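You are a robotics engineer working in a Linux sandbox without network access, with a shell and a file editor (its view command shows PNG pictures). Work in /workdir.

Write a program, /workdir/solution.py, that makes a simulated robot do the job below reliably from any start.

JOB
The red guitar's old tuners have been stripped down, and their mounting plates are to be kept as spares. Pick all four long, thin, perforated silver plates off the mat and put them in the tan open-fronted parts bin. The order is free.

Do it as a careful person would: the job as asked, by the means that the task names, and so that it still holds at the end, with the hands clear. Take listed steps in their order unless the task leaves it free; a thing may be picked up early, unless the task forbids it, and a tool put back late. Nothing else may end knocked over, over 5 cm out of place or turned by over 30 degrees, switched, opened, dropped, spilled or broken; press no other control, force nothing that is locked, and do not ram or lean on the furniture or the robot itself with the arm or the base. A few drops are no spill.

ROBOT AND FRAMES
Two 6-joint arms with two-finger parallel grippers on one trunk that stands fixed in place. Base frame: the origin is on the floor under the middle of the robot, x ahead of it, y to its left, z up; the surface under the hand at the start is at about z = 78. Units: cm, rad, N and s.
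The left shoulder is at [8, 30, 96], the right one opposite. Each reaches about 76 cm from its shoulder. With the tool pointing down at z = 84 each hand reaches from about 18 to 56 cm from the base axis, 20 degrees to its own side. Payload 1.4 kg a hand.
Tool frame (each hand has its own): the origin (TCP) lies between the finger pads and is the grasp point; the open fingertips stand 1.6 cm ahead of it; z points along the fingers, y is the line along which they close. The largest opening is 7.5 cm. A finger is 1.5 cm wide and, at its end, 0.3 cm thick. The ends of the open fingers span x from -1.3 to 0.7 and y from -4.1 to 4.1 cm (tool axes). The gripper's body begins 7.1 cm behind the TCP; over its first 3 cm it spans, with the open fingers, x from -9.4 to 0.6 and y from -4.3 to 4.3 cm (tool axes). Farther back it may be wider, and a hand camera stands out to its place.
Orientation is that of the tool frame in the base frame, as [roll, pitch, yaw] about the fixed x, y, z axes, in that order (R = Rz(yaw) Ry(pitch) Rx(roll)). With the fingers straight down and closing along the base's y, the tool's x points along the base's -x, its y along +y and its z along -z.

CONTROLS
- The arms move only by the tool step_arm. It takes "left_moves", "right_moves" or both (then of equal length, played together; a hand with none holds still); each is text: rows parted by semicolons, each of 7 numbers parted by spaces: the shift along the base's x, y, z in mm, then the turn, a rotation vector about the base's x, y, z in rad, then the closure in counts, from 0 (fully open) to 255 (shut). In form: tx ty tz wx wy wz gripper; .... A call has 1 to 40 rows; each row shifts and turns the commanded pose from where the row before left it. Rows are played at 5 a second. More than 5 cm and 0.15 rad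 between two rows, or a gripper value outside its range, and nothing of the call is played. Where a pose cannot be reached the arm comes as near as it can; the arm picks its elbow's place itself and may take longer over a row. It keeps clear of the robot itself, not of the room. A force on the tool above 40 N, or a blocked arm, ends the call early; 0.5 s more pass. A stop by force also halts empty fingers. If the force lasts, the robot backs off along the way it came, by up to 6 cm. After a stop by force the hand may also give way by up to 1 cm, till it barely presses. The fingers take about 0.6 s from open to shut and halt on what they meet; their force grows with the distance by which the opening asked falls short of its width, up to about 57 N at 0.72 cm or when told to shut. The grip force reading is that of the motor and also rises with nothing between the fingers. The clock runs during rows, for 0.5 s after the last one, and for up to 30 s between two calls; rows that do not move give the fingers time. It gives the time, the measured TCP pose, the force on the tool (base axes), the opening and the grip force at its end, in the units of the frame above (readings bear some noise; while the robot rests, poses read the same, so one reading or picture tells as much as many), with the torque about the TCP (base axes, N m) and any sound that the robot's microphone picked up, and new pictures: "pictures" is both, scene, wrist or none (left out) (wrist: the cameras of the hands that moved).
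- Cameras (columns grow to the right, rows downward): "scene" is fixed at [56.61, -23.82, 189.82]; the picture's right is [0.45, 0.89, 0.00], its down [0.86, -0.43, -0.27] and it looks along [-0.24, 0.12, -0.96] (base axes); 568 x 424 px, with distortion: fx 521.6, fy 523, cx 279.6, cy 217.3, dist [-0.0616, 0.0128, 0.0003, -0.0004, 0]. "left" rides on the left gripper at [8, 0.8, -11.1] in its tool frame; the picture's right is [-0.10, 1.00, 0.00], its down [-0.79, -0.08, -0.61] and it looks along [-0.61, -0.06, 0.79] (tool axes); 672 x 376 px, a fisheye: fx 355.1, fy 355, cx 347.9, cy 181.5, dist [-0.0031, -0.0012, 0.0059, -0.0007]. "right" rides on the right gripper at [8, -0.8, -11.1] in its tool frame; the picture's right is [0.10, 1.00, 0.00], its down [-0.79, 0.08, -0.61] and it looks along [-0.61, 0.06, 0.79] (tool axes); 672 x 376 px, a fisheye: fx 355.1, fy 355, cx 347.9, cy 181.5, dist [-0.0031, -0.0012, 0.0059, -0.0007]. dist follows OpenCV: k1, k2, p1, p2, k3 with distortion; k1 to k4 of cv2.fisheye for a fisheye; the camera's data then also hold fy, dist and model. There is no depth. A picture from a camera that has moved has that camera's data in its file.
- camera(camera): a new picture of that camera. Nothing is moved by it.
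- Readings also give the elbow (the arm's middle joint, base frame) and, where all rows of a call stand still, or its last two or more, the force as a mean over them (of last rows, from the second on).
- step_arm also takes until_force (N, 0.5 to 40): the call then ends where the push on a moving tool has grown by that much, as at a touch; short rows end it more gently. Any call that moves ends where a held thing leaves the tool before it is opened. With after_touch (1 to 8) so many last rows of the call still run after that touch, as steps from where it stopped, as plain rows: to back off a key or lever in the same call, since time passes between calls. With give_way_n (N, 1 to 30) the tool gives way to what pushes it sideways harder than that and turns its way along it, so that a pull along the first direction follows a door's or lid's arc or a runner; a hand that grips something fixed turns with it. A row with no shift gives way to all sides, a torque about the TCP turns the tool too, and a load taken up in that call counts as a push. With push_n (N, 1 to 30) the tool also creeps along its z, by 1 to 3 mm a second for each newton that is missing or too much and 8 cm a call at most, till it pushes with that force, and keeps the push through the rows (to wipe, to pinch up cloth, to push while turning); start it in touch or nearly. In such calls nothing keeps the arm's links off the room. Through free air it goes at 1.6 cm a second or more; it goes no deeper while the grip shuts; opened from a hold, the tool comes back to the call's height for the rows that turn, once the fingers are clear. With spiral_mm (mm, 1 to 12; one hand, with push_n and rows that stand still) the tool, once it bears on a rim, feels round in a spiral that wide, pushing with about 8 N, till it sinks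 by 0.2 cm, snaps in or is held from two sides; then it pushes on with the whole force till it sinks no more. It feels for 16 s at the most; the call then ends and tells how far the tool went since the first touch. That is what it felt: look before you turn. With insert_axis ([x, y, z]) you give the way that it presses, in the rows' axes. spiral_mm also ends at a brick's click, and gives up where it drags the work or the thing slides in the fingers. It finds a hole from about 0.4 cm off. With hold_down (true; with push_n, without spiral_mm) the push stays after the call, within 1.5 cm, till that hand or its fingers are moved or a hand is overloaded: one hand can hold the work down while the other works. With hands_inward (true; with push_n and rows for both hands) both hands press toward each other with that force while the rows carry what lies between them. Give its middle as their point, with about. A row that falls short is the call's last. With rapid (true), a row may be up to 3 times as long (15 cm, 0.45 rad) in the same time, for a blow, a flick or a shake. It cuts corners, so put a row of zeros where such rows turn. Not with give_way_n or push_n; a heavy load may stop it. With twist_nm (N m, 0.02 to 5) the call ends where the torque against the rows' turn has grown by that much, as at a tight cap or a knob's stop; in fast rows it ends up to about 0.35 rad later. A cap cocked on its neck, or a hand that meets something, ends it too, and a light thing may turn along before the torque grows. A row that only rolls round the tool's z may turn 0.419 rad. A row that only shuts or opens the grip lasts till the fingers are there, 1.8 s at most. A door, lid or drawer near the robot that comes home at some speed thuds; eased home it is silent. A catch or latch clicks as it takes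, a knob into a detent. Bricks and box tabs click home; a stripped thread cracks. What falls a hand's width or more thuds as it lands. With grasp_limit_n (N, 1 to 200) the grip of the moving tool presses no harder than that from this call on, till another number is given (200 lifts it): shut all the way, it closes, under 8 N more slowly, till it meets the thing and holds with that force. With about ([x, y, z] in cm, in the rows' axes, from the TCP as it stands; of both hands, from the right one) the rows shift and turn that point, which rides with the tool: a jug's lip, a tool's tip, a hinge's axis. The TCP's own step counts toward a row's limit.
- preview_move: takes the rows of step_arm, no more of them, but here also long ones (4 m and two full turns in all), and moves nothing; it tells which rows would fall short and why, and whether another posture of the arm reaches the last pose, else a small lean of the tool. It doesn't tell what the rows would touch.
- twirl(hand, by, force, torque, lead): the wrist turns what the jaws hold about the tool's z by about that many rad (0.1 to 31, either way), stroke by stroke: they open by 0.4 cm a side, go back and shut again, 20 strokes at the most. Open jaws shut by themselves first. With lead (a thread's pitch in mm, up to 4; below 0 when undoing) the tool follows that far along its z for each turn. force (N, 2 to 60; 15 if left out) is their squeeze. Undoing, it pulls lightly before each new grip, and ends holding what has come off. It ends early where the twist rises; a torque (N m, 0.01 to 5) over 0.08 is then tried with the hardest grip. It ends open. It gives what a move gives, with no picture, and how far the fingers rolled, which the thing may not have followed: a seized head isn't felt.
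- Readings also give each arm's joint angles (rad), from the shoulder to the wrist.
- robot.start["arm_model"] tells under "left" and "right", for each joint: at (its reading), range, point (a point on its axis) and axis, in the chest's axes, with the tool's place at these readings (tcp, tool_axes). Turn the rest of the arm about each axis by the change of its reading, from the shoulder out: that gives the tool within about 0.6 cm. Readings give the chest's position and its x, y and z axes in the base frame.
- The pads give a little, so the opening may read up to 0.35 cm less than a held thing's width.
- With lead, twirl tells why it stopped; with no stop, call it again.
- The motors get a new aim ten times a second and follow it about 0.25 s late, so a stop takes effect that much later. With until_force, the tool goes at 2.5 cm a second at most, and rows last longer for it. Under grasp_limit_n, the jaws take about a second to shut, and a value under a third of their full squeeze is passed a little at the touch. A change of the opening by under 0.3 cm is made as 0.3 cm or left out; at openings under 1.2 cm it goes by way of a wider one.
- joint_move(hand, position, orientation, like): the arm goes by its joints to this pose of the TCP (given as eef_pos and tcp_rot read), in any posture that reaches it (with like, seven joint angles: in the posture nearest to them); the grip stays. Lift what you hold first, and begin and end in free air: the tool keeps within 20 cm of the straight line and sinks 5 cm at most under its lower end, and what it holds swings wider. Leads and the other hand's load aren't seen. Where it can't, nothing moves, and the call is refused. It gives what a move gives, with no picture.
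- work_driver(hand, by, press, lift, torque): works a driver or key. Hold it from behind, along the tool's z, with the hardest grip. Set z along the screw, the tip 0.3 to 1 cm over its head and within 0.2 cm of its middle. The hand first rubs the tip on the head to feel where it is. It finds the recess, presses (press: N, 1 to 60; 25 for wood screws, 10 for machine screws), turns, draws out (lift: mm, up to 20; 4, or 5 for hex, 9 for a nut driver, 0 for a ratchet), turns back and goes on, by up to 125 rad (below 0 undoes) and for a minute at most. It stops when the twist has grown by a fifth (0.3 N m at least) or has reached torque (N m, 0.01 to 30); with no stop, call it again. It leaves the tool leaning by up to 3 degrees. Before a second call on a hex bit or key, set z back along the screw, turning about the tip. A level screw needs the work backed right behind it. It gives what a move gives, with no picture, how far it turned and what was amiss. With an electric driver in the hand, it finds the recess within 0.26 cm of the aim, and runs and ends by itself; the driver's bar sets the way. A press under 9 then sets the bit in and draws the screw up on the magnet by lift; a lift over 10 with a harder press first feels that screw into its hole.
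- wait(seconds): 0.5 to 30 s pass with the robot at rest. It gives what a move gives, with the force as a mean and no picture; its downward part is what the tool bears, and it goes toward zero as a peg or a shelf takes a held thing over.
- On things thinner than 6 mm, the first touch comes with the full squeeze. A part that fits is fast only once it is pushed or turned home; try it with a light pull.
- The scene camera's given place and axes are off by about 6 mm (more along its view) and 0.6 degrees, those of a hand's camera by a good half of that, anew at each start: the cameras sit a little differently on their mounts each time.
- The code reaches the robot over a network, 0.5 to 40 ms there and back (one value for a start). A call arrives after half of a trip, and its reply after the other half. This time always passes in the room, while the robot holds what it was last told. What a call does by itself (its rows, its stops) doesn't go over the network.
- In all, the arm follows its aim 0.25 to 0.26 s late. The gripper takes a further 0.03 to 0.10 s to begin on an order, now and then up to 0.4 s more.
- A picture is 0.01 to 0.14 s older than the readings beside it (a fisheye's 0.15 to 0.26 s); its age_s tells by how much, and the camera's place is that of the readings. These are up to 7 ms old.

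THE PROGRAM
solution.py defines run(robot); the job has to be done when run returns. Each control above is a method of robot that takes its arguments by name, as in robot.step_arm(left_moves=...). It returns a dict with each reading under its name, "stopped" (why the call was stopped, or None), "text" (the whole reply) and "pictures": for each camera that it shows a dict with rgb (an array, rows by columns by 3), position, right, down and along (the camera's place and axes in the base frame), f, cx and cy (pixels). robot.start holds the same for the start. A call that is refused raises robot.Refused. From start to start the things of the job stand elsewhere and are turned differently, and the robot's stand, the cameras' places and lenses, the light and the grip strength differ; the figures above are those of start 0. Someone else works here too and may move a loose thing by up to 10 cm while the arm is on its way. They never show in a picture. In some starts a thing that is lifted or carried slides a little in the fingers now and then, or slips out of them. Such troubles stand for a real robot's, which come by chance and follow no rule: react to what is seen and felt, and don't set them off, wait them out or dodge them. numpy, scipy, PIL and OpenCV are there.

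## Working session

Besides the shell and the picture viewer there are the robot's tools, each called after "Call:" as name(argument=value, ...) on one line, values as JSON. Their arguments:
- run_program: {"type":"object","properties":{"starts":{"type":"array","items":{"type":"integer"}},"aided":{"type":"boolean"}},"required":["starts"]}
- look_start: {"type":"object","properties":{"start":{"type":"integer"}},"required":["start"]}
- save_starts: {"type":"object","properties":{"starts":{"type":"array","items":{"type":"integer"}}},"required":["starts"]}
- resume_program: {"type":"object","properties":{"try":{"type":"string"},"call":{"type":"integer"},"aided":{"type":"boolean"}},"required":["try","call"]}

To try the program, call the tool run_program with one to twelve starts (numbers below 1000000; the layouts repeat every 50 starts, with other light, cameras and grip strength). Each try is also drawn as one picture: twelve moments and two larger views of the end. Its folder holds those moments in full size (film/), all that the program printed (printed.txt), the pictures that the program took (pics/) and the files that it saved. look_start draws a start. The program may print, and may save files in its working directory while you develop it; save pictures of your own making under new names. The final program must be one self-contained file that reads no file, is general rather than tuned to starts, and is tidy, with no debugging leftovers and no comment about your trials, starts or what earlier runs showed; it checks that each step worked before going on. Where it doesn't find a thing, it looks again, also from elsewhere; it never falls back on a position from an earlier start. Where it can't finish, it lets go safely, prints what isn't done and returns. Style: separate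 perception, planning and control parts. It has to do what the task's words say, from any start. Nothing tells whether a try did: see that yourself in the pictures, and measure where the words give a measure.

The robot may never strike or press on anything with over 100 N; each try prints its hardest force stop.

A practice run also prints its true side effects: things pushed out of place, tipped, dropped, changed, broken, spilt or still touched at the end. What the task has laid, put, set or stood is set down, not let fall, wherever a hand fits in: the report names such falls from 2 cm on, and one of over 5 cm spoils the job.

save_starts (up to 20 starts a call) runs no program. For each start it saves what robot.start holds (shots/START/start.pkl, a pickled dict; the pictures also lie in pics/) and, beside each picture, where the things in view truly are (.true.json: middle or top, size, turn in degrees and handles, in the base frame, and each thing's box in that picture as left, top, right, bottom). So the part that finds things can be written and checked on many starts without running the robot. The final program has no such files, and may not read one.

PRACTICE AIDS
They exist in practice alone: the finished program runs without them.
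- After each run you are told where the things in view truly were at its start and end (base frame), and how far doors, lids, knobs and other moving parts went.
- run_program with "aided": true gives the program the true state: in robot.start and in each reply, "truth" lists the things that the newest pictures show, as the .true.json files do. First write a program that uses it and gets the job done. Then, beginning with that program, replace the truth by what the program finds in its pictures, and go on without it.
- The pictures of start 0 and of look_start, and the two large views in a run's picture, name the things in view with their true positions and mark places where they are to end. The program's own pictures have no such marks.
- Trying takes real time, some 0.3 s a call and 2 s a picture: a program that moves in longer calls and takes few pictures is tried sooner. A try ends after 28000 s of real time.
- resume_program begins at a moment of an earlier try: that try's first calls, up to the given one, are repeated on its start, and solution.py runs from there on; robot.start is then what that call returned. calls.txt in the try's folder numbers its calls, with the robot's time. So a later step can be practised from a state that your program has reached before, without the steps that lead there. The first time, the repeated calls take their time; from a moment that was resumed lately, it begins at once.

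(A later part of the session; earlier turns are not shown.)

View /workdir/runs/027_start23/film.png

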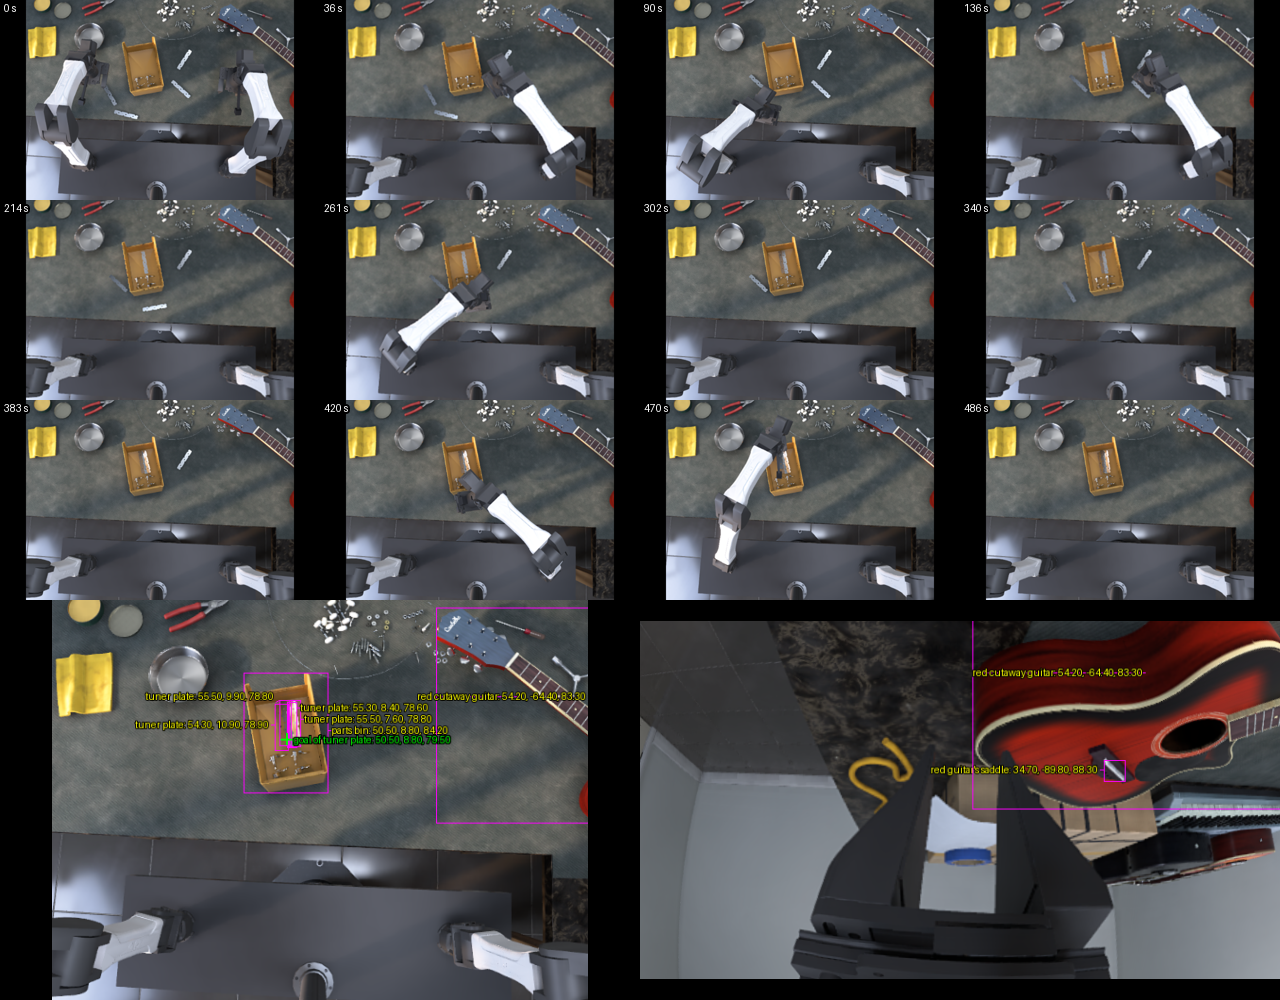

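Call:
run_program(starts=[30,31,32,33,34,35,36,37,38,39])

```text
start 30: the program ran to its end; ended at 258 s after 102 calls; force stops 0; side effects: none; picture: runs/028_start30/film.png
truly, at the start (base frame, cm): tuner plate middle [54.9, -12.3, 78.2], turned 15.0 degrees; parts bin middle [33.3, 12.3, 84.2], turned 79.0 degrees; tuner plate middle [25.3, -7.6, 78.2], turned 60.0 degrees; tuner plate middle [45.5, 27.3, 78.2], turned -29.0 degrees; tuner plate middle [37.9, 38.1, 78.2], turned 159.0 degrees; stock tuner middle [30.4, 17.0, 79.5], turned -37.0 degrees; stock tuner middle [26.3, 17.8, 79.5], turned -19.0 degrees; stock tuner key middle [30.6, 14.7, 79.6], turned to 0.0 degrees (shut 0.0, open 360.0); stock tuner key middle [27.2, 15.7, 79.6], turned to 0.0 degrees (shut 0.0, open 360.0); stock tuner middle [29.4, 11.7, 79.5], turned -46.0 degrees; stock tuner middle [25.2, 12.5, 79.5], turned -28.0 degrees; steel parts dish middle [61.0, 37.0, 80.1], turned -90.0 degrees; stock tuner key middle [29.2, 9.4, 79.6], turned to 0.0 degrees (shut 0.0, open 360.0); red guitar low E-string tuning key middle [64.3, -36.4, 85.0], turned to 0.0 degrees (shut 0.0, open 360.0); stock tuner key middle [25.7, 10.2, 79.6], turned to 0.0 degrees (shut 0.0, open 360.0); red guitar A-string tuning key middle [66.5, -33.3, 84.5], turned to 0.0 degrees (shut 0.0, open 360.0)
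truly, at the end (base frame, cm): tuner plate middle [38.3, 12.7, 78.6], turned -10.0 degrees; parts bin middle [33.3, 12.3, 84.2], turned 79.0 degrees; tuner plate middle [37.5, 10.9, 79.0], turned 167.0 degrees; tuner plate middle [37.6, 12.2, 79.2], turned -12.0 degrees; tuner plate middle [37.5, 10.2, 78.6], turned 168.0 degrees; red guitar's saddle middle [29.7, -89.8, 88.3], turned -128.0 degrees; red cutaway guitar middle [49.2, -64.4, 83.3], turned -128.0 degrees
truly, parts that move: stock tuner key turns from 0 (shut) to 360 (open) degrees: 0 at the start, 0 to 0 on the way, 0 at the end; stock tuner key turns from 0 (shut) to 360 (open) degrees: 0 at the start, 0 to 0 on the way, 0 at the end; stock tuner key turns from 0 (shut) to 360 (open) degrees: 0 at the start, 0 to 0 on the way, 0 at the end; red guitar low E-string tuning key turns from 0 (shut) to 360 (open) degrees: 0 at the start, 0 to 0 on the way, 0 at the end; stock tuner key turns from 0 (shut) to 360 (open) degrees: 0 at the start, 0 to 0 on the way, 0 at the end; red guitar A-string tuning key turns from 0 (shut) to 360 (open) degrees: 0 at the start, 0 to 0 on the way, 0 at the end; low E tuner turns from -1 (shut) to 1 (open) degrees: -0 at the start, -0 to -0 on the way, -0 at the end; low E string post turns from 0 (shut) to 360 (open) degrees: -0 at the start, -0 to -0 on the way, -0 at the end
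left hand: the plate isn't where it was
All four plates were laid in the bin, and none is left on the mat.

start 31: the program ran to its end; ended at 380 s after 153 calls; force stops 0; side effects: none; picture: runs/028_start31/film.png
truly, at the start (base frame, cm): tuner plate middle [58.5, -14.7, 78.2], turned 48.0 degrees; parts bin middle [56.4, 4.4, 84.2], turned 81.0 degrees; tuner plate middle [35.6, -12.0, 78.2], turned -174.0 degrees; tuner plate middle [57.3, 21.5, 78.2], turned 52.0 degrees; tuner plate middle [48.4, 31.0, 78.2], turned -113.0 degrees; stock tuner middle [49.2, 9.6, 79.5], turned -16.0 degrees; stock tuner key middle [50.1, 7.5, 79.6], turned to 0.0 degrees (shut 0.0, open 360.0); stock tuner middle [53.3, 9.0, 79.5], turned -34.0 degrees; stock tuner key middle [53.6, 6.7, 79.6], turned to 0.0 degrees (shut 0.0, open 360.0); stock tuner middle [48.3, 4.2, 79.5], turned -25.0 degrees; stock tuner key middle [48.9, 2.0, 79.6], turned to 0.0 degrees (shut 0.0, open 360.0); stock tuner middle [52.5, 3.6, 79.5], turned -44.0 degrees; steel parts dish middle [71.0, 32.0, 80.1], turned -90.0 degrees; stock tuner key middle [52.4, 1.3, 79.6], turned to 0.0 degrees (shut 0.0, open 360.0); red guitar low E-string tuning key middle [74.3, -41.4, 85.0], turned to 0.0 degrees (shut 0.0, open 360.0); red guitar A-string tuning key middle [76.5, -38.3, 84.5], turned to 0.0 degrees (shut 0.0, open 360.0)
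truly, at the end (base frame, cm): tuner plate middle [61.4, 2.8, 79.2], turned -8.0 degrees; parts bin middle [56.4, 4.4, 84.2], turned 81.0 degrees; tuner plate middle [61.6, 3.9, 78.8], turned 170.0 degrees; tuner plate middle [61.6, 3.6, 79.5], turned -11.0 degrees; tuner plate middle [61.3, 2.0, 78.6], turned 172.0 degrees; red guitar's saddle middle [39.7, -94.8, 88.3], turned -128.0 degrees; red cutaway guitar middle [59.2, -69.4, 83.3], turned -128.0 degrees
truly, parts that move: stock tuner key turns from 0 (shut) to 360 (open) degrees: 0 at the start, 0 to 0 on the way, 0 at the end; stock tuner key turns from 0 (shut) to 360 (open) degrees: 0 at the start, 0 to 0 on the way, 0 at the end; stock tuner key turns from 0 (shut) to 360 (open) degrees: 0 at the start, 0 to 0 on the way, 0 at the end; stock tuner key turns from 0 (shut) to 360 (open) degrees: 0 at the start, 0 to 0 on the way, 0 at the end; red guitar low E-string tuning key turns from 0 (shut) to 360 (open) degrees: 0 at the start, 0 to 0 on the way, 0 at the end; red guitar A-string tuning key turns from 0 (shut) to 360 (open) degrees: 0 at the start, 0 to 0 on the way, 0 at the end; low E tuner turns from -1 (shut) to 1 (open) degrees: -0 at the start, -0 to -0 on the way, -0 at the end; low E string post turns from 0 (shut) to 360 (open) degrees: -0 at the start, -0 to -0 on the way, -0 at the end
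left hand: the bench doesn't look as it did
All four plates were laid in the bin, and none is left on the mat.

start 32: the program ran to its end; ended at 265 s after 106 calls; force stops 0; side effects: none; picture: runs/028_start32/film.png
truly, at the start (base frame, cm): tuner plate middle [56.0, -12.8, 78.2], turned 83.0 degrees; parts bin middle [44.8, 5.7, 84.2], turned 96.0 degrees; tuner plate middle [45.3, -12.0, 78.2], turned 32.0 degrees; tuner plate middle [44.5, 35.9, 78.2], turned 155.0 degrees; tuner plate middle [38.4, 24.7, 78.2], turned -16.0 degrees; stock tuner middle [40.6, 9.4, 79.5], turned -20.0 degrees; stock tuner middle [36.5, 8.9, 79.5], turned -2.0 degrees; stock tuner key middle [41.5, 7.2, 79.6], turned to 0.0 degrees (shut 0.0, open 360.0); stock tuner key middle [37.9, 7.1, 79.6], turned to 0.0 degrees (shut 0.0, open 360.0); stock tuner middle [41.2, 4.0, 79.5], turned -29.0 degrees; stock tuner middle [37.0, 3.5, 79.5], turned -11.0 degrees; steel parts dish middle [66.0, 32.0, 80.1], turned -90.0 degrees; stock tuner key middle [41.7, 1.7, 79.6], turned to 0.0 degrees (shut 0.0, open 360.0); stock tuner key middle [38.2, 1.4, 79.6], turned to 0.0 degrees (shut 0.0, open 360.0); red guitar low E-string tuning key middle [69.3, -41.4, 85.0], turned to 0.0 degrees (shut 0.0, open 360.0); red guitar A-string tuning key middle [71.5, -38.3, 84.5], turned to 0.0 degrees (shut 0.0, open 360.0)
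truly, at the end (base frame, cm): tuner plate middle [49.8, 5.8, 79.0], turned 8.0 degrees; parts bin middle [44.8, 5.7, 84.2], turned 96.0 degrees; tuner plate middle [49.7, 7.3, 79.2], turned 6.0 degrees; tuner plate middle [49.5, 7.3, 78.6], turned -174.0 degrees; tuner plate middle [49.3, 5.1, 78.6], turned 6.0 degrees; red cutaway guitar middle [54.2, -69.4, 83.3], turned -128.0 degrees
truly, parts that move: stock tuner key turns from 0 (shut) to 360 (open) degrees: 0 at the start, 0 to 0 on the way, 0 at the end; stock tuner key turns from 0 (shut) to 360 (open) degrees: 0 at the start, 0 to 0 on the way, 0 at the end; stock tuner key turns from 0 (shut) to 360 (open) degrees: 0 at the start, 0 to 0 on the way, 0 at the end; stock tuner key turns from 0 (shut) to 360 (open) degrees: 0 at the start, 0 to 0 on the way, 0 at the end; red guitar low E-string tuning key turns from 0 (shut) to 360 (open) degrees: 0 at the start, 0 to 0 on the way, 0 at the end; red guitar A-string tuning key turns from 0 (shut) to 360 (open) degrees: 0 at the start, 0 to 0 on the way, 0 at the end; low E tuner turns from -1 (shut) to 1 (open) degrees: -0 at the start, -0 to -0 on the way, -0 at the end; low E string post turns from 0 (shut) to 360 (open) degrees: -0 at the start, -0 to -0 on the way, -0 at the end
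right hand: the plate isn't where it was
All four plates were laid in the bin, and none is left on the mat.

start 33: the program ran to its end; ended at 394 s after 143 calls; force stops 0; side effects: none; picture: runs/028_start33/film.png
truly, at the start (base frame, cm): tuner plate middle [53.8, -14.1, 78.2], turned -174.0 degrees; parts bin middle [63.8, 2.0, 84.2], turned -174.0 degrees; tuner plate middle [40.6, -15.1, 78.2], turned 117.0 degrees; tuner plate middle [53.0, 19.3, 78.2], turned -9.0 degrees; tuner plate middle [46.7, 34.7, 78.2], turned -16.0 degrees; steel parts dish middle [71.0, 32.0, 80.1], turned -90.0 degrees; stock tuner middle [60.6, -6.3, 79.5], turned 88.0 degrees; stock tuner key middle [62.4, -4.9, 79.6], turned to 0.0 degrees (shut 0.0, open 360.0); stock tuner middle [60.1, -2.1, 79.5], turned 70.0 degrees; red guitar low E-string tuning key middle [74.3, -41.4, 85.0], turned to 0.0 degrees (shut 0.0, open 360.0); stock tuner middle [66.0, -5.8, 79.5], turned 79.0 degrees; stock tuner key middle [62.3, -1.3, 79.6], turned to 0.0 degrees (shut 0.0, open 360.0); red guitar A-string tuning key middle [76.5, -38.3, 84.5], turned to 0.0 degrees (shut 0.0, open 360.0); low E tuner middle [76.6, -42.6, 85.0], turned to -0.0 degrees (shut -1.0, open 1.0); low E string post middle [77.1, -42.2, 86.7], turned to -0.0 degrees (shut 0.0, open 360.0); stock tuner key middle [68.0, -4.6, 79.6], turned to 0.0 degrees (shut 0.0, open 360.0)
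truly, at the end (base frame, cm): tuner plate middle [66.3, 6.4, 79.4], turned -69.0 degrees; parts bin middle [63.8, 2.0, 84.2], turned -174.0 degrees; tuner plate middle [66.5, 6.1, 78.8], turned 108.0 degrees; tuner plate middle [67.2, 5.6, 79.2], turned -72.0 degrees; tuner plate middle [67.1, 6.0, 78.6], turned -72.0 degrees; red guitar's saddle middle [39.7, -94.8, 88.3], turned -128.0 degrees; red cutaway guitar middle [59.2, -69.4, 83.3], turned -128.0 degrees
truly, parts that move: stock tuner key turns from 0 (shut) to 360 (open) degrees: 0 at the start, 0 to 0 on the way, 0 at the end; red guitar low E-string tuning key turns from 0 (shut) to 360 (open) degrees: 0 at the start, 0 to 0 on the way, 0 at the end; stock tuner key turns from 0 (shut) to 360 (open) degrees: 0 at the start, 0 to 0 on the way, 0 at the end; red guitar A-string tuning key turns from 0 (shut) to 360 (open) degrees: 0 at the start, 0 to 0 on the way, 0 at the end; low E tuner turns from -1 (shut) to 1 (open) degrees: -0 at the start, -0 to -0 on the way, -0 at the end; low E string post turns from 0 (shut) to 360 (open) degrees: -0 at the start, -0 to -0 on the way, -0 at the end; stock tuner key turns from 0 (shut) to 360 (open) degrees: 0 at the start, 0 to 0 on the way, 0 at the end; A tuner turns from -1 (shut) to 1 (open) degrees: -0 at the start, -0 to -0 on the way, -0 at the end
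right hand: the plate has left the fingers
All four plates were laid in the bin, and none is left on the mat.

start 34: the program ran to its end; ended at 245 s after 105 calls; force stops 0; side effects: none; picture: runs/028_start34/film.png
truly, at the start (base frame, cm): tuner plate middle [56.3, -9.0, 78.2], turned 7.0 degrees; parts bin middle [53.4, 14.5, 84.2], turned -84.0 degrees; tuner plate middle [35.7, -4.0, 78.2], turned 6.0 degrees; tuner plate middle [49.6, 33.7, 78.2], turned 83.0 degrees; tuner plate middle [38.9, 33.3, 78.2], turned -102.0 degrees; stock tuner key middle [56.5, 18.5, 79.6], turned to 0.0 degrees (shut 0.0, open 360.0); stock tuner middle [57.0, 16.2, 79.5], turned 151.0 degrees; stock tuner key middle [60.0, 18.7, 79.6], turned to 0.0 degrees (shut 0.0, open 360.0); stock tuner key middle [56.7, 13.0, 79.6], turned to 0.0 degrees (shut 0.0, open 360.0); stock tuner middle [61.2, 16.7, 79.5], turned 169.0 degrees; stock tuner key middle [60.3, 13.1, 79.6], turned to 0.0 degrees (shut 0.0, open 360.0); steel parts dish middle [66.0, 37.0, 80.1], turned -90.0 degrees; red guitar low E-string tuning key middle [69.3, -36.4, 85.0], turned to 0.0 degrees (shut 0.0, open 360.0); red guitar A-string tuning key middle [71.5, -33.3, 84.5], turned to 0.0 degrees (shut 0.0, open 360.0); low E tuner middle [71.6, -37.6, 85.0], turned to -0.0 degrees (shut -1.0, open 1.0); low E string post middle [72.1, -37.2, 86.7], turned to -0.0 degrees (shut 0.0, open 360.0)
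truly, at the end (base frame, cm): tuner plate middle [49.4, 14.3, 79.1], turned 9.0 degrees; parts bin middle [53.4, 14.5, 84.2], turned -84.0 degrees; tuner plate middle [49.5, 16.4, 78.6], turned 5.0 degrees; tuner plate middle [49.4, 15.8, 78.8], turned -175.0 degrees; tuner plate middle [49.2, 12.6, 78.6], turned -175.0 degrees; red cutaway guitar middle [54.2, -64.4, 83.3], turned -128.0 degrees
truly, parts that move: stock tuner key turns from 0 (shut) to 360 (open) degrees: 0 at the start, 0 to 0 on the way, 0 at the end; stock tuner key turns from 0 (shut) to 360 (open) degrees: 0 at the start, 0 to 0 on the way, 0 at the end; stock tuner key turns from 0 (shut) to 360 (open) degrees: 0 at the start, 0 to 0 on the way, 0 at the end; stock tuner key turns from 0 (shut) to 360 (open) degrees: 0 at the start, 0 to 0 on the way, 0 at the end; red guitar low E-string tuning key turns from 0 (shut) to 360 (open) degrees: 0 at the start, 0 to 0 on the way, 0 at the end; red guitar A-string tuning key turns from 0 (shut) to 360 (open) degrees: 0 at the start, 0 to 0 on the way, 0 at the end; low E tuner turns from -1 (shut) to 1 (open) degrees: -0 at the start, -0 to -0 on the way, -0 at the end; low E string post turns from 0 (shut) to 360 (open) degrees: -0 at the start, -0 to -0 on the way, -0 at the end
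All four plates were laid in the bin, and none is left on the mat.

start 35: the program ran to its end; ended at 352 s after 134 calls; force stops 0; side effects: none; picture: runs/028_start35/film.png
truly, at the start (base frame, cm): tuner plate middle [52.1, -15.4, 78.2], turned -33.0 degrees; parts bin middle [54.7, 1.9, 84.2], turned 104.0 degrees; tuner plate middle [35.9, -7.8, 78.2], turned 76.0 degrees; tuner plate middle [49.7, 34.9, 78.2], turned -105.0 degrees; tuner plate middle [54.2, 19.4, 78.2], turned -73.0 degrees; stock tuner middle [46.0, 3.9, 79.5], turned 6.0 degrees; stock tuner middle [50.1, 4.9, 79.5], turned -12.0 degrees; stock tuner key middle [48.8, -3.2, 79.6], turned to 0.0 degrees (shut 0.0, open 360.0); stock tuner key middle [47.7, 2.3, 79.6], turned to 0.0 degrees (shut 0.0, open 360.0); stock tuner key middle [51.2, 2.9, 79.6], turned to 0.0 degrees (shut 0.0, open 360.0); stock tuner middle [47.3, -1.4, 79.5], turned -3.0 degrees; stock tuner key middle [52.2, -2.5, 79.6], turned to 0.0 degrees (shut 0.0, open 360.0); steel parts dish middle [71.0, 32.0, 80.1], turned -90.0 degrees; stock tuner middle [51.4, -0.3, 79.5], turned -21.0 degrees; red guitar low E-string tuning key middle [74.3, -41.4, 85.0], turned to 0.0 degrees (shut 0.0, open 360.0); red guitar A-string tuning key middle [76.5, -38.3, 84.5], turned to 0.0 degrees (shut 0.0, open 360.0)
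truly, at the end (base frame, cm): tuner plate middle [58.6, 3.1, 78.9], turned -169.0 degrees; parts bin middle [54.7, 1.9, 84.2], turned 104.0 degrees; tuner plate middle [59.1, 1.0, 79.7], turned -172.0 degrees; tuner plate middle [60.1, 1.5, 78.6], turned -166.0 degrees; tuner plate middle [59.2, 2.3, 78.9], turned 8.0 degrees; red guitar's saddle middle [39.7, -94.8, 88.3], turned -128.0 degrees; red cutaway guitar middle [59.2, -69.4, 83.3], turned -128.0 degrees
truly, parts that move: stock tuner key turns from 0 (shut) to 360 (open) degrees: 0 at the start, 0 to 0 on the way, 0 at the end; stock tuner key turns from 0 (shut) to 360 (open) degrees: 0 at the start, 0 to 0 on the way, 0 at the end; stock tuner key turns from 0 (shut) to 360 (open) degrees: 0 at the start, 0 to 0 on the way, 0 at the end; stock tuner key turns from 0 (shut) to 360 (open) degrees: 0 at the start, 0 to 0 on the way, 0 at the end; red guitar low E-string tuning key turns from 0 (shut) to 360 (open) degrees: 0 at the start, 0 to 0 on the way, 0 at the end; red guitar A-string tuning key turns from 0 (shut) to 360 (open) degrees: 0 at the start, 0 to 0 on the way, 0 at the end; low E tuner turns from -1 (shut) to 1 (open) degrees: -0 at the start, -0 to -0 on the way, -0 at the end; low E string post turns from 0 (shut) to 360 (open) degrees: -0 at the start, -0 to -0 on the way, -0 at the end
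left hand: the plate isn't where it was
All four plates were laid in the bin, and none is left on the mat.

start 36: the program ran to its end; ended at 234 s after 102 calls; force stops 0; side effects: none; picture: runs/028_start36/film.png
truly, at the start (base frame, cm): tuner plate middle [43.8, -19.1, 78.2], turned 93.0 degrees; parts bin middle [45.7, -2.0, 84.2], turned -87.0 degrees; tuner plate middle [35.1, -19.7, 78.2], turned -88.0 degrees; tuner plate middle [43.8, 18.6, 78.2], turned 134.0 degrees; tuner plate middle [31.4, 22.9, 78.2], turned 50.0 degrees; stock tuner middle [49.7, -5.9, 79.5], turned 157.0 degrees; steel parts dish middle [66.0, 27.0, 80.1], turned -90.0 degrees; stock tuner middle [53.9, -5.6, 79.5], turned 175.0 degrees; stock tuner key middle [48.9, -3.7, 79.6], turned to 0.0 degrees (shut 0.0, open 360.0); stock tuner key middle [52.5, -3.7, 79.6], turned to 0.0 degrees (shut 0.0, open 360.0); stock tuner key middle [49.0, 1.9, 79.6], turned to 0.0 degrees (shut 0.0, open 360.0); stock tuner key middle [52.5, 1.9, 79.6], turned to 0.0 degrees (shut 0.0, open 360.0); stock tuner middle [49.3, -0.4, 79.5], turned 148.0 degrees; red guitar low E-string tuning key middle [69.3, -46.4, 85.0], turned to 0.0 degrees (shut 0.0, open 360.0); stock tuner middle [53.6, -0.1, 79.5], turned 166.0 degrees; red guitar A-string tuning key middle [71.5, -43.3, 84.5], turned to 0.0 degrees (shut 0.0, open 360.0)
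truly, at the end (base frame, cm): tuner plate middle [41.5, -2.9, 79.0], turned 4.0 degrees; parts bin middle [45.7, -2.0, 84.2], turned -87.0 degrees; tuner plate middle [41.3, -0.7, 78.8], turned -179.0 degrees; tuner plate middle [41.5, -1.3, 78.6], turned -179.0 degrees; tuner plate middle [41.6, -3.3, 78.6], turned 2.0 degrees; red cutaway guitar middle [54.2, -74.4, 83.3], turned -128.0 degrees
truly, parts that move: stock tuner key turns from 0 (shut) to 360 (open) degrees: 0 at the start, 0 to 0 on the way, 0 at the end; stock tuner key turns from 0 (shut) to 360 (open) degrees: 0 at the start, 0 to 0 on the way, 0 at the end; stock tuner key turns from 0 (shut) to 360 (open) degrees: 0 at the start, 0 to 0 on the way, 0 at the end; stock tuner key turns from 0 (shut) to 360 (open) degrees: 0 at the start, 0 to 0 on the way, 0 at the end; red guitar low E-string tuning key turns from 0 (shut) to 360 (open) degrees: 0 at the start, 0 to 0 on the way, 0 at the end; red guitar A-string tuning key turns from 0 (shut) to 360 (open) degrees: 0 at the start, 0 to 0 on the way, 0 at the end; red guitar D-string tuning key turns from 0 (shut) to 360 (open) degrees: 0 at the start, 0 to 0 on the way, 0 at the end; low E string post turns from 0 (shut) to 360 (open) degrees: -0 at the start, -0 to -0 on the way, -0 at the end
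All four plates were laid in the bin, and none is left on the mat.

start 37: the program ran to its end; ended at 242 s after 100 calls; force stops 0; side effects: none; picture: runs/028_start37/film.png
truly, at the start (base frame, cm): tuner plate middle [57.1, -17.1, 78.2], turned 3.0 degrees; parts bin middle [42.4, 2.1, 84.2], turned -173.0 degrees; tuner plate middle [31.0, -16.0, 78.2], turned -180.0 degrees; tuner plate middle [47.2, 34.4, 78.2], turned 69.0 degrees; tuner plate middle [31.6, 26.5, 78.2], turned -145.0 degrees; stock tuner middle [39.4, -6.3, 79.5], turned 89.0 degrees; stock tuner key middle [41.2, -4.8, 79.6], turned to 0.0 degrees (shut 0.0, open 360.0); stock tuner middle [44.8, -5.6, 79.5], turned 80.0 degrees; steel parts dish middle [66.0, 32.0, 80.1], turned -90.0 degrees; stock tuner key middle [46.8, -4.4, 79.6], turned to 0.0 degrees (shut 0.0, open 360.0); stock tuner middle [38.8, -2.1, 79.5], turned 71.0 degrees; stock tuner key middle [41.0, -1.2, 79.6], turned to 0.0 degrees (shut 0.0, open 360.0); stock tuner middle [44.2, -1.4, 79.5], turned 62.0 degrees; stock tuner key middle [46.5, -0.9, 79.6], turned to 0.0 degrees (shut 0.0, open 360.0); red guitar low E-string tuning key middle [69.3, -41.4, 85.0], turned to 0.0 degrees (shut 0.0, open 360.0); red guitar A-string tuning key middle [71.5, -38.3, 84.5], turned to 0.0 degrees (shut 0.0, open 360.0)
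truly, at the end (base frame, cm): tuner plate middle [43.2, 6.9, 78.9], turned 97.0 degrees; parts bin middle [42.4, 2.1, 84.2], turned -173.0 degrees; tuner plate middle [42.5, 7.1, 79.1], turned -86.0 degrees; tuner plate middle [43.5, 7.1, 78.6], turned -83.0 degrees; tuner plate middle [40.6, 6.0, 78.6], turned 98.0 degrees; red guitar's saddle middle [34.7, -94.8, 88.3], turned -128.0 degrees; red cutaway guitar middle [54.2, -69.4, 83.3], turned -128.0 degrees
truly, parts that move: stock tuner key turns from 0 (shut) to 360 (open) degrees: 0 at the start, 0 to 0 on the way, 0 at the end; stock tuner key turns from 0 (shut) to 360 (open) degrees: 0 at the start, 0 to 0 on the way, 0 at the end; stock tuner key turns from 0 (shut) to 360 (open) degrees: 0 at the start, 0 to 0 on the way, 0 at the end; stock tuner key turns from 0 (shut) to 360 (open) degrees: 0 at the start, 0 to 0 on the way, 0 at the end; red guitar low E-string tuning key turns from 0 (shut) to 360 (open) degrees: 0 at the start, 0 to 0 on the way, 0 at the end; red guitar A-string tuning key turns from 0 (shut) to 360 (open) degrees: 0 at the start, 0 to 0 on the way, 0 at the end; low E tuner turns from -1 (shut) to 1 (open) degrees: -0 at the start, -0 to -0 on the way, -0 at the end; low E string post turns from 0 (shut) to 360 (open) degrees: -0 at the start, -0 to -0 on the way, -0 at the end
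All four plates were laid in the bin, and none is left on the mat.

start 38: the program ran to its end; ended at 270 s after 105 calls; force stops 0; side effects: none; picture: runs/028_start38/film.png
truly, at the start (base frame, cm): tuner plate middle [40.9, -19.1, 78.2], turned -178.0 degrees; parts bin middle [59.6, -0.7, 84.2], turned -77.0 degrees; tuner plate middle [40.1, -5.4, 78.2], turned 69.0 degrees; tuner plate middle [41.0, 23.4, 78.2], turned -16.0 degrees; tuner plate middle [44.2, 35.6, 78.2], turned 10.0 degrees; steel parts dish middle [71.0, 32.0, 80.1], turned -90.0 degrees; stock tuner key middle [62.2, 3.7, 79.6], turned to 0.0 degrees (shut 0.0, open 360.0); stock tuner middle [64.2, -3.9, 79.5], turned 167.0 degrees; red guitar low E-string tuning key middle [74.3, -41.4, 85.0], turned to 0.0 degrees (shut 0.0, open 360.0); stock tuner key middle [65.7, 4.3, 79.6], turned to 0.0 degrees (shut 0.0, open 360.0); stock tuner middle [62.9, 1.4, 79.5], turned 158.0 degrees; stock tuner key middle [63.1, -1.8, 79.6], turned to 0.0 degrees (shut 0.0, open 360.0); red guitar A-string tuning key middle [76.5, -38.3, 84.5], turned to 0.0 degrees (shut 0.0, open 360.0); low E tuner middle [76.6, -42.6, 85.0], turned to -0.0 degrees (shut -1.0, open 1.0); low E string post middle [77.1, -42.2, 86.7], turned to -0.0 degrees (shut 0.0, open 360.0); red guitar D-string tuning key middle [78.7, -35.2, 83.9], turned to 0.0 degrees (shut 0.0, open 360.0)
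truly, at the end (base frame, cm): tuner plate middle [55.2, -0.2, 78.6], turned -164.0 degrees; parts bin middle [59.6, -0.7, 84.2], turned -77.0 degrees; tuner plate middle [56.4, -2.5, 78.6], turned 14.0 degrees; tuner plate middle [56.5, -3.2, 78.8], turned 11.0 degrees; tuner plate middle [56.1, -1.5, 79.0], turned 12.0 degrees; red guitar's saddle middle [39.7, -94.8, 88.3], turned -128.0 degrees; red cutaway guitar middle [59.2, -69.4, 83.3], turned -128.0 degrees
truly, parts that move: stock tuner key turns from 0 (shut) to 360 (open) degrees: 0 at the start, 0 to 0 on the way, 0 at the end; red guitar low E-string tuning key turns from 0 (shut) to 360 (open) degrees: 0 at the start, 0 to 0 on the way, 0 at the end; stock tuner key turns from 0 (shut) to 360 (open) degrees: 0 at the start, 0 to 0 on the way, 0 at the end; stock tuner key turns from 0 (shut) to 360 (open) degrees: 0 at the start, 0 to 0 on the way, 0 at the end; red guitar A-string tuning key turns from 0 (shut) to 360 (open) degrees: 0 at the start, 0 to 0 on the way, 0 at the end; low E tuner turns from -1 (shut) to 1 (open) degrees: -0 at the start, -0 to -0 on the way, -0 at the end; low E string post turns from 0 (shut) to 360 (open) degrees: -0 at the start, -0 to -0 on the way, -0 at the end; red guitar D-string tuning key turns from 0 (shut) to 360 (open) degrees: 0 at the start, 0 to 0 on the way, 0 at the end
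right hand: the plate has left the fingers
left hand: the plate isn't where it was
All four plates were laid in the bin, and none is left on the mat.

start 39: the program ran to its end; ended at 312 s after 127 calls; force stops 0; side effects: none; picture: runs/028_start39/film.png
truly, at the start (base frame, cm): tuner plate middle [52.8, -9.7, 78.2], turned -128.0 degrees; parts bin middle [46.2, 10.1, 84.2], turned 85.0 degrees; tuner plate middle [31.4, -7.0, 78.2], turned -69.0 degrees; tuner plate middle [49.4, 34.6, 78.2], turned -79.0 degrees; tuner plate middle [34.9, 36.9, 78.2], turned -19.0 degrees; stock tuner middle [38.6, 14.8, 79.5], turned -13.0 degrees; stock tuner middle [42.8, 14.5, 79.5], turned -31.0 degrees; stock tuner key middle [39.7, 12.8, 79.6], turned to 0.0 degrees (shut 0.0, open 360.0); stock tuner key middle [43.2, 12.2, 79.6], turned to 0.0 degrees (shut 0.0, open 360.0); stock tuner middle [38.2, 9.4, 79.5], turned -22.0 degrees; stock tuner middle [42.4, 9.1, 79.5], turned -40.0 degrees; stock tuner key middle [38.9, 7.2, 79.6], turned to 0.0 degrees (shut 0.0, open 360.0); stock tuner key middle [42.4, 6.7, 79.6], turned to 0.0 degrees (shut 0.0, open 360.0); steel parts dish middle [66.0, 37.0, 80.1], turned -90.0 degrees; red guitar low E-string tuning key middle [69.3, -36.4, 85.0], turned to 0.0 degrees (shut 0.0, open 360.0); red guitar A-string tuning key middle [71.5, -33.3, 84.5], turned to 0.0 degrees (shut 0.0, open 360.0)
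truly, at the end (base frame, cm): tuner plate middle [51.5, 11.2, 79.0], turned 178.0 degrees; parts bin middle [46.2, 10.1, 84.2], turned 85.0 degrees; tuner plate middle [51.1, 10.7, 78.6], turned -7.0 degrees; tuner plate middle [51.0, 8.3, 78.6], turned 174.0 degrees; tuner plate middle [50.5, 8.9, 78.8], turned -7.0 degrees; red guitar's saddle middle [34.7, -89.8, 88.3], turned -128.0 degrees; red cutaway guitar middle [54.2, -64.4, 83.3], turned -128.0 degrees
truly, parts that move: stock tuner key turns from 0 (shut) to 360 (open) degrees: 0 at the start, 0 to 0 on the way, 0 at the end; stock tuner key turns from 0 (shut) to 360 (open) degrees: 0 at the start, 0 to 0 on the way, 0 at the end; stock tuner key turns from 0 (shut) to 360 (open) degrees: 0 at the start, 0 to 0 on the way, 0 at the end; stock tuner key turns from 0 (shut) to 360 (open) degrees: 0 at the start, 0 to 0 on the way, 0 at the end; red guitar low E-string tuning key turns from 0 (shut) to 360 (open) degrees: 0 at the start, 0 to 0 on the way, 0 at the end; red guitar A-string tuning key turns from 0 (shut) to 360 (open) degrees: 0 at the start, 0 to 0 on the way, 0 at the end; low E tuner turns from -1 (shut) to 1 (open) degrees: -0 at the start, -0 to -0 on the way, -0 at the end; low E string post turns from 0 (shut) to 360 (open) degrees: -0 at the start, -0 to -0 on the way, -0 at the end
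left hand: the plate isn't where it was
right hand: the plate has left the fingers
All four plates were laid in the bin, and none is left on the mat.
```

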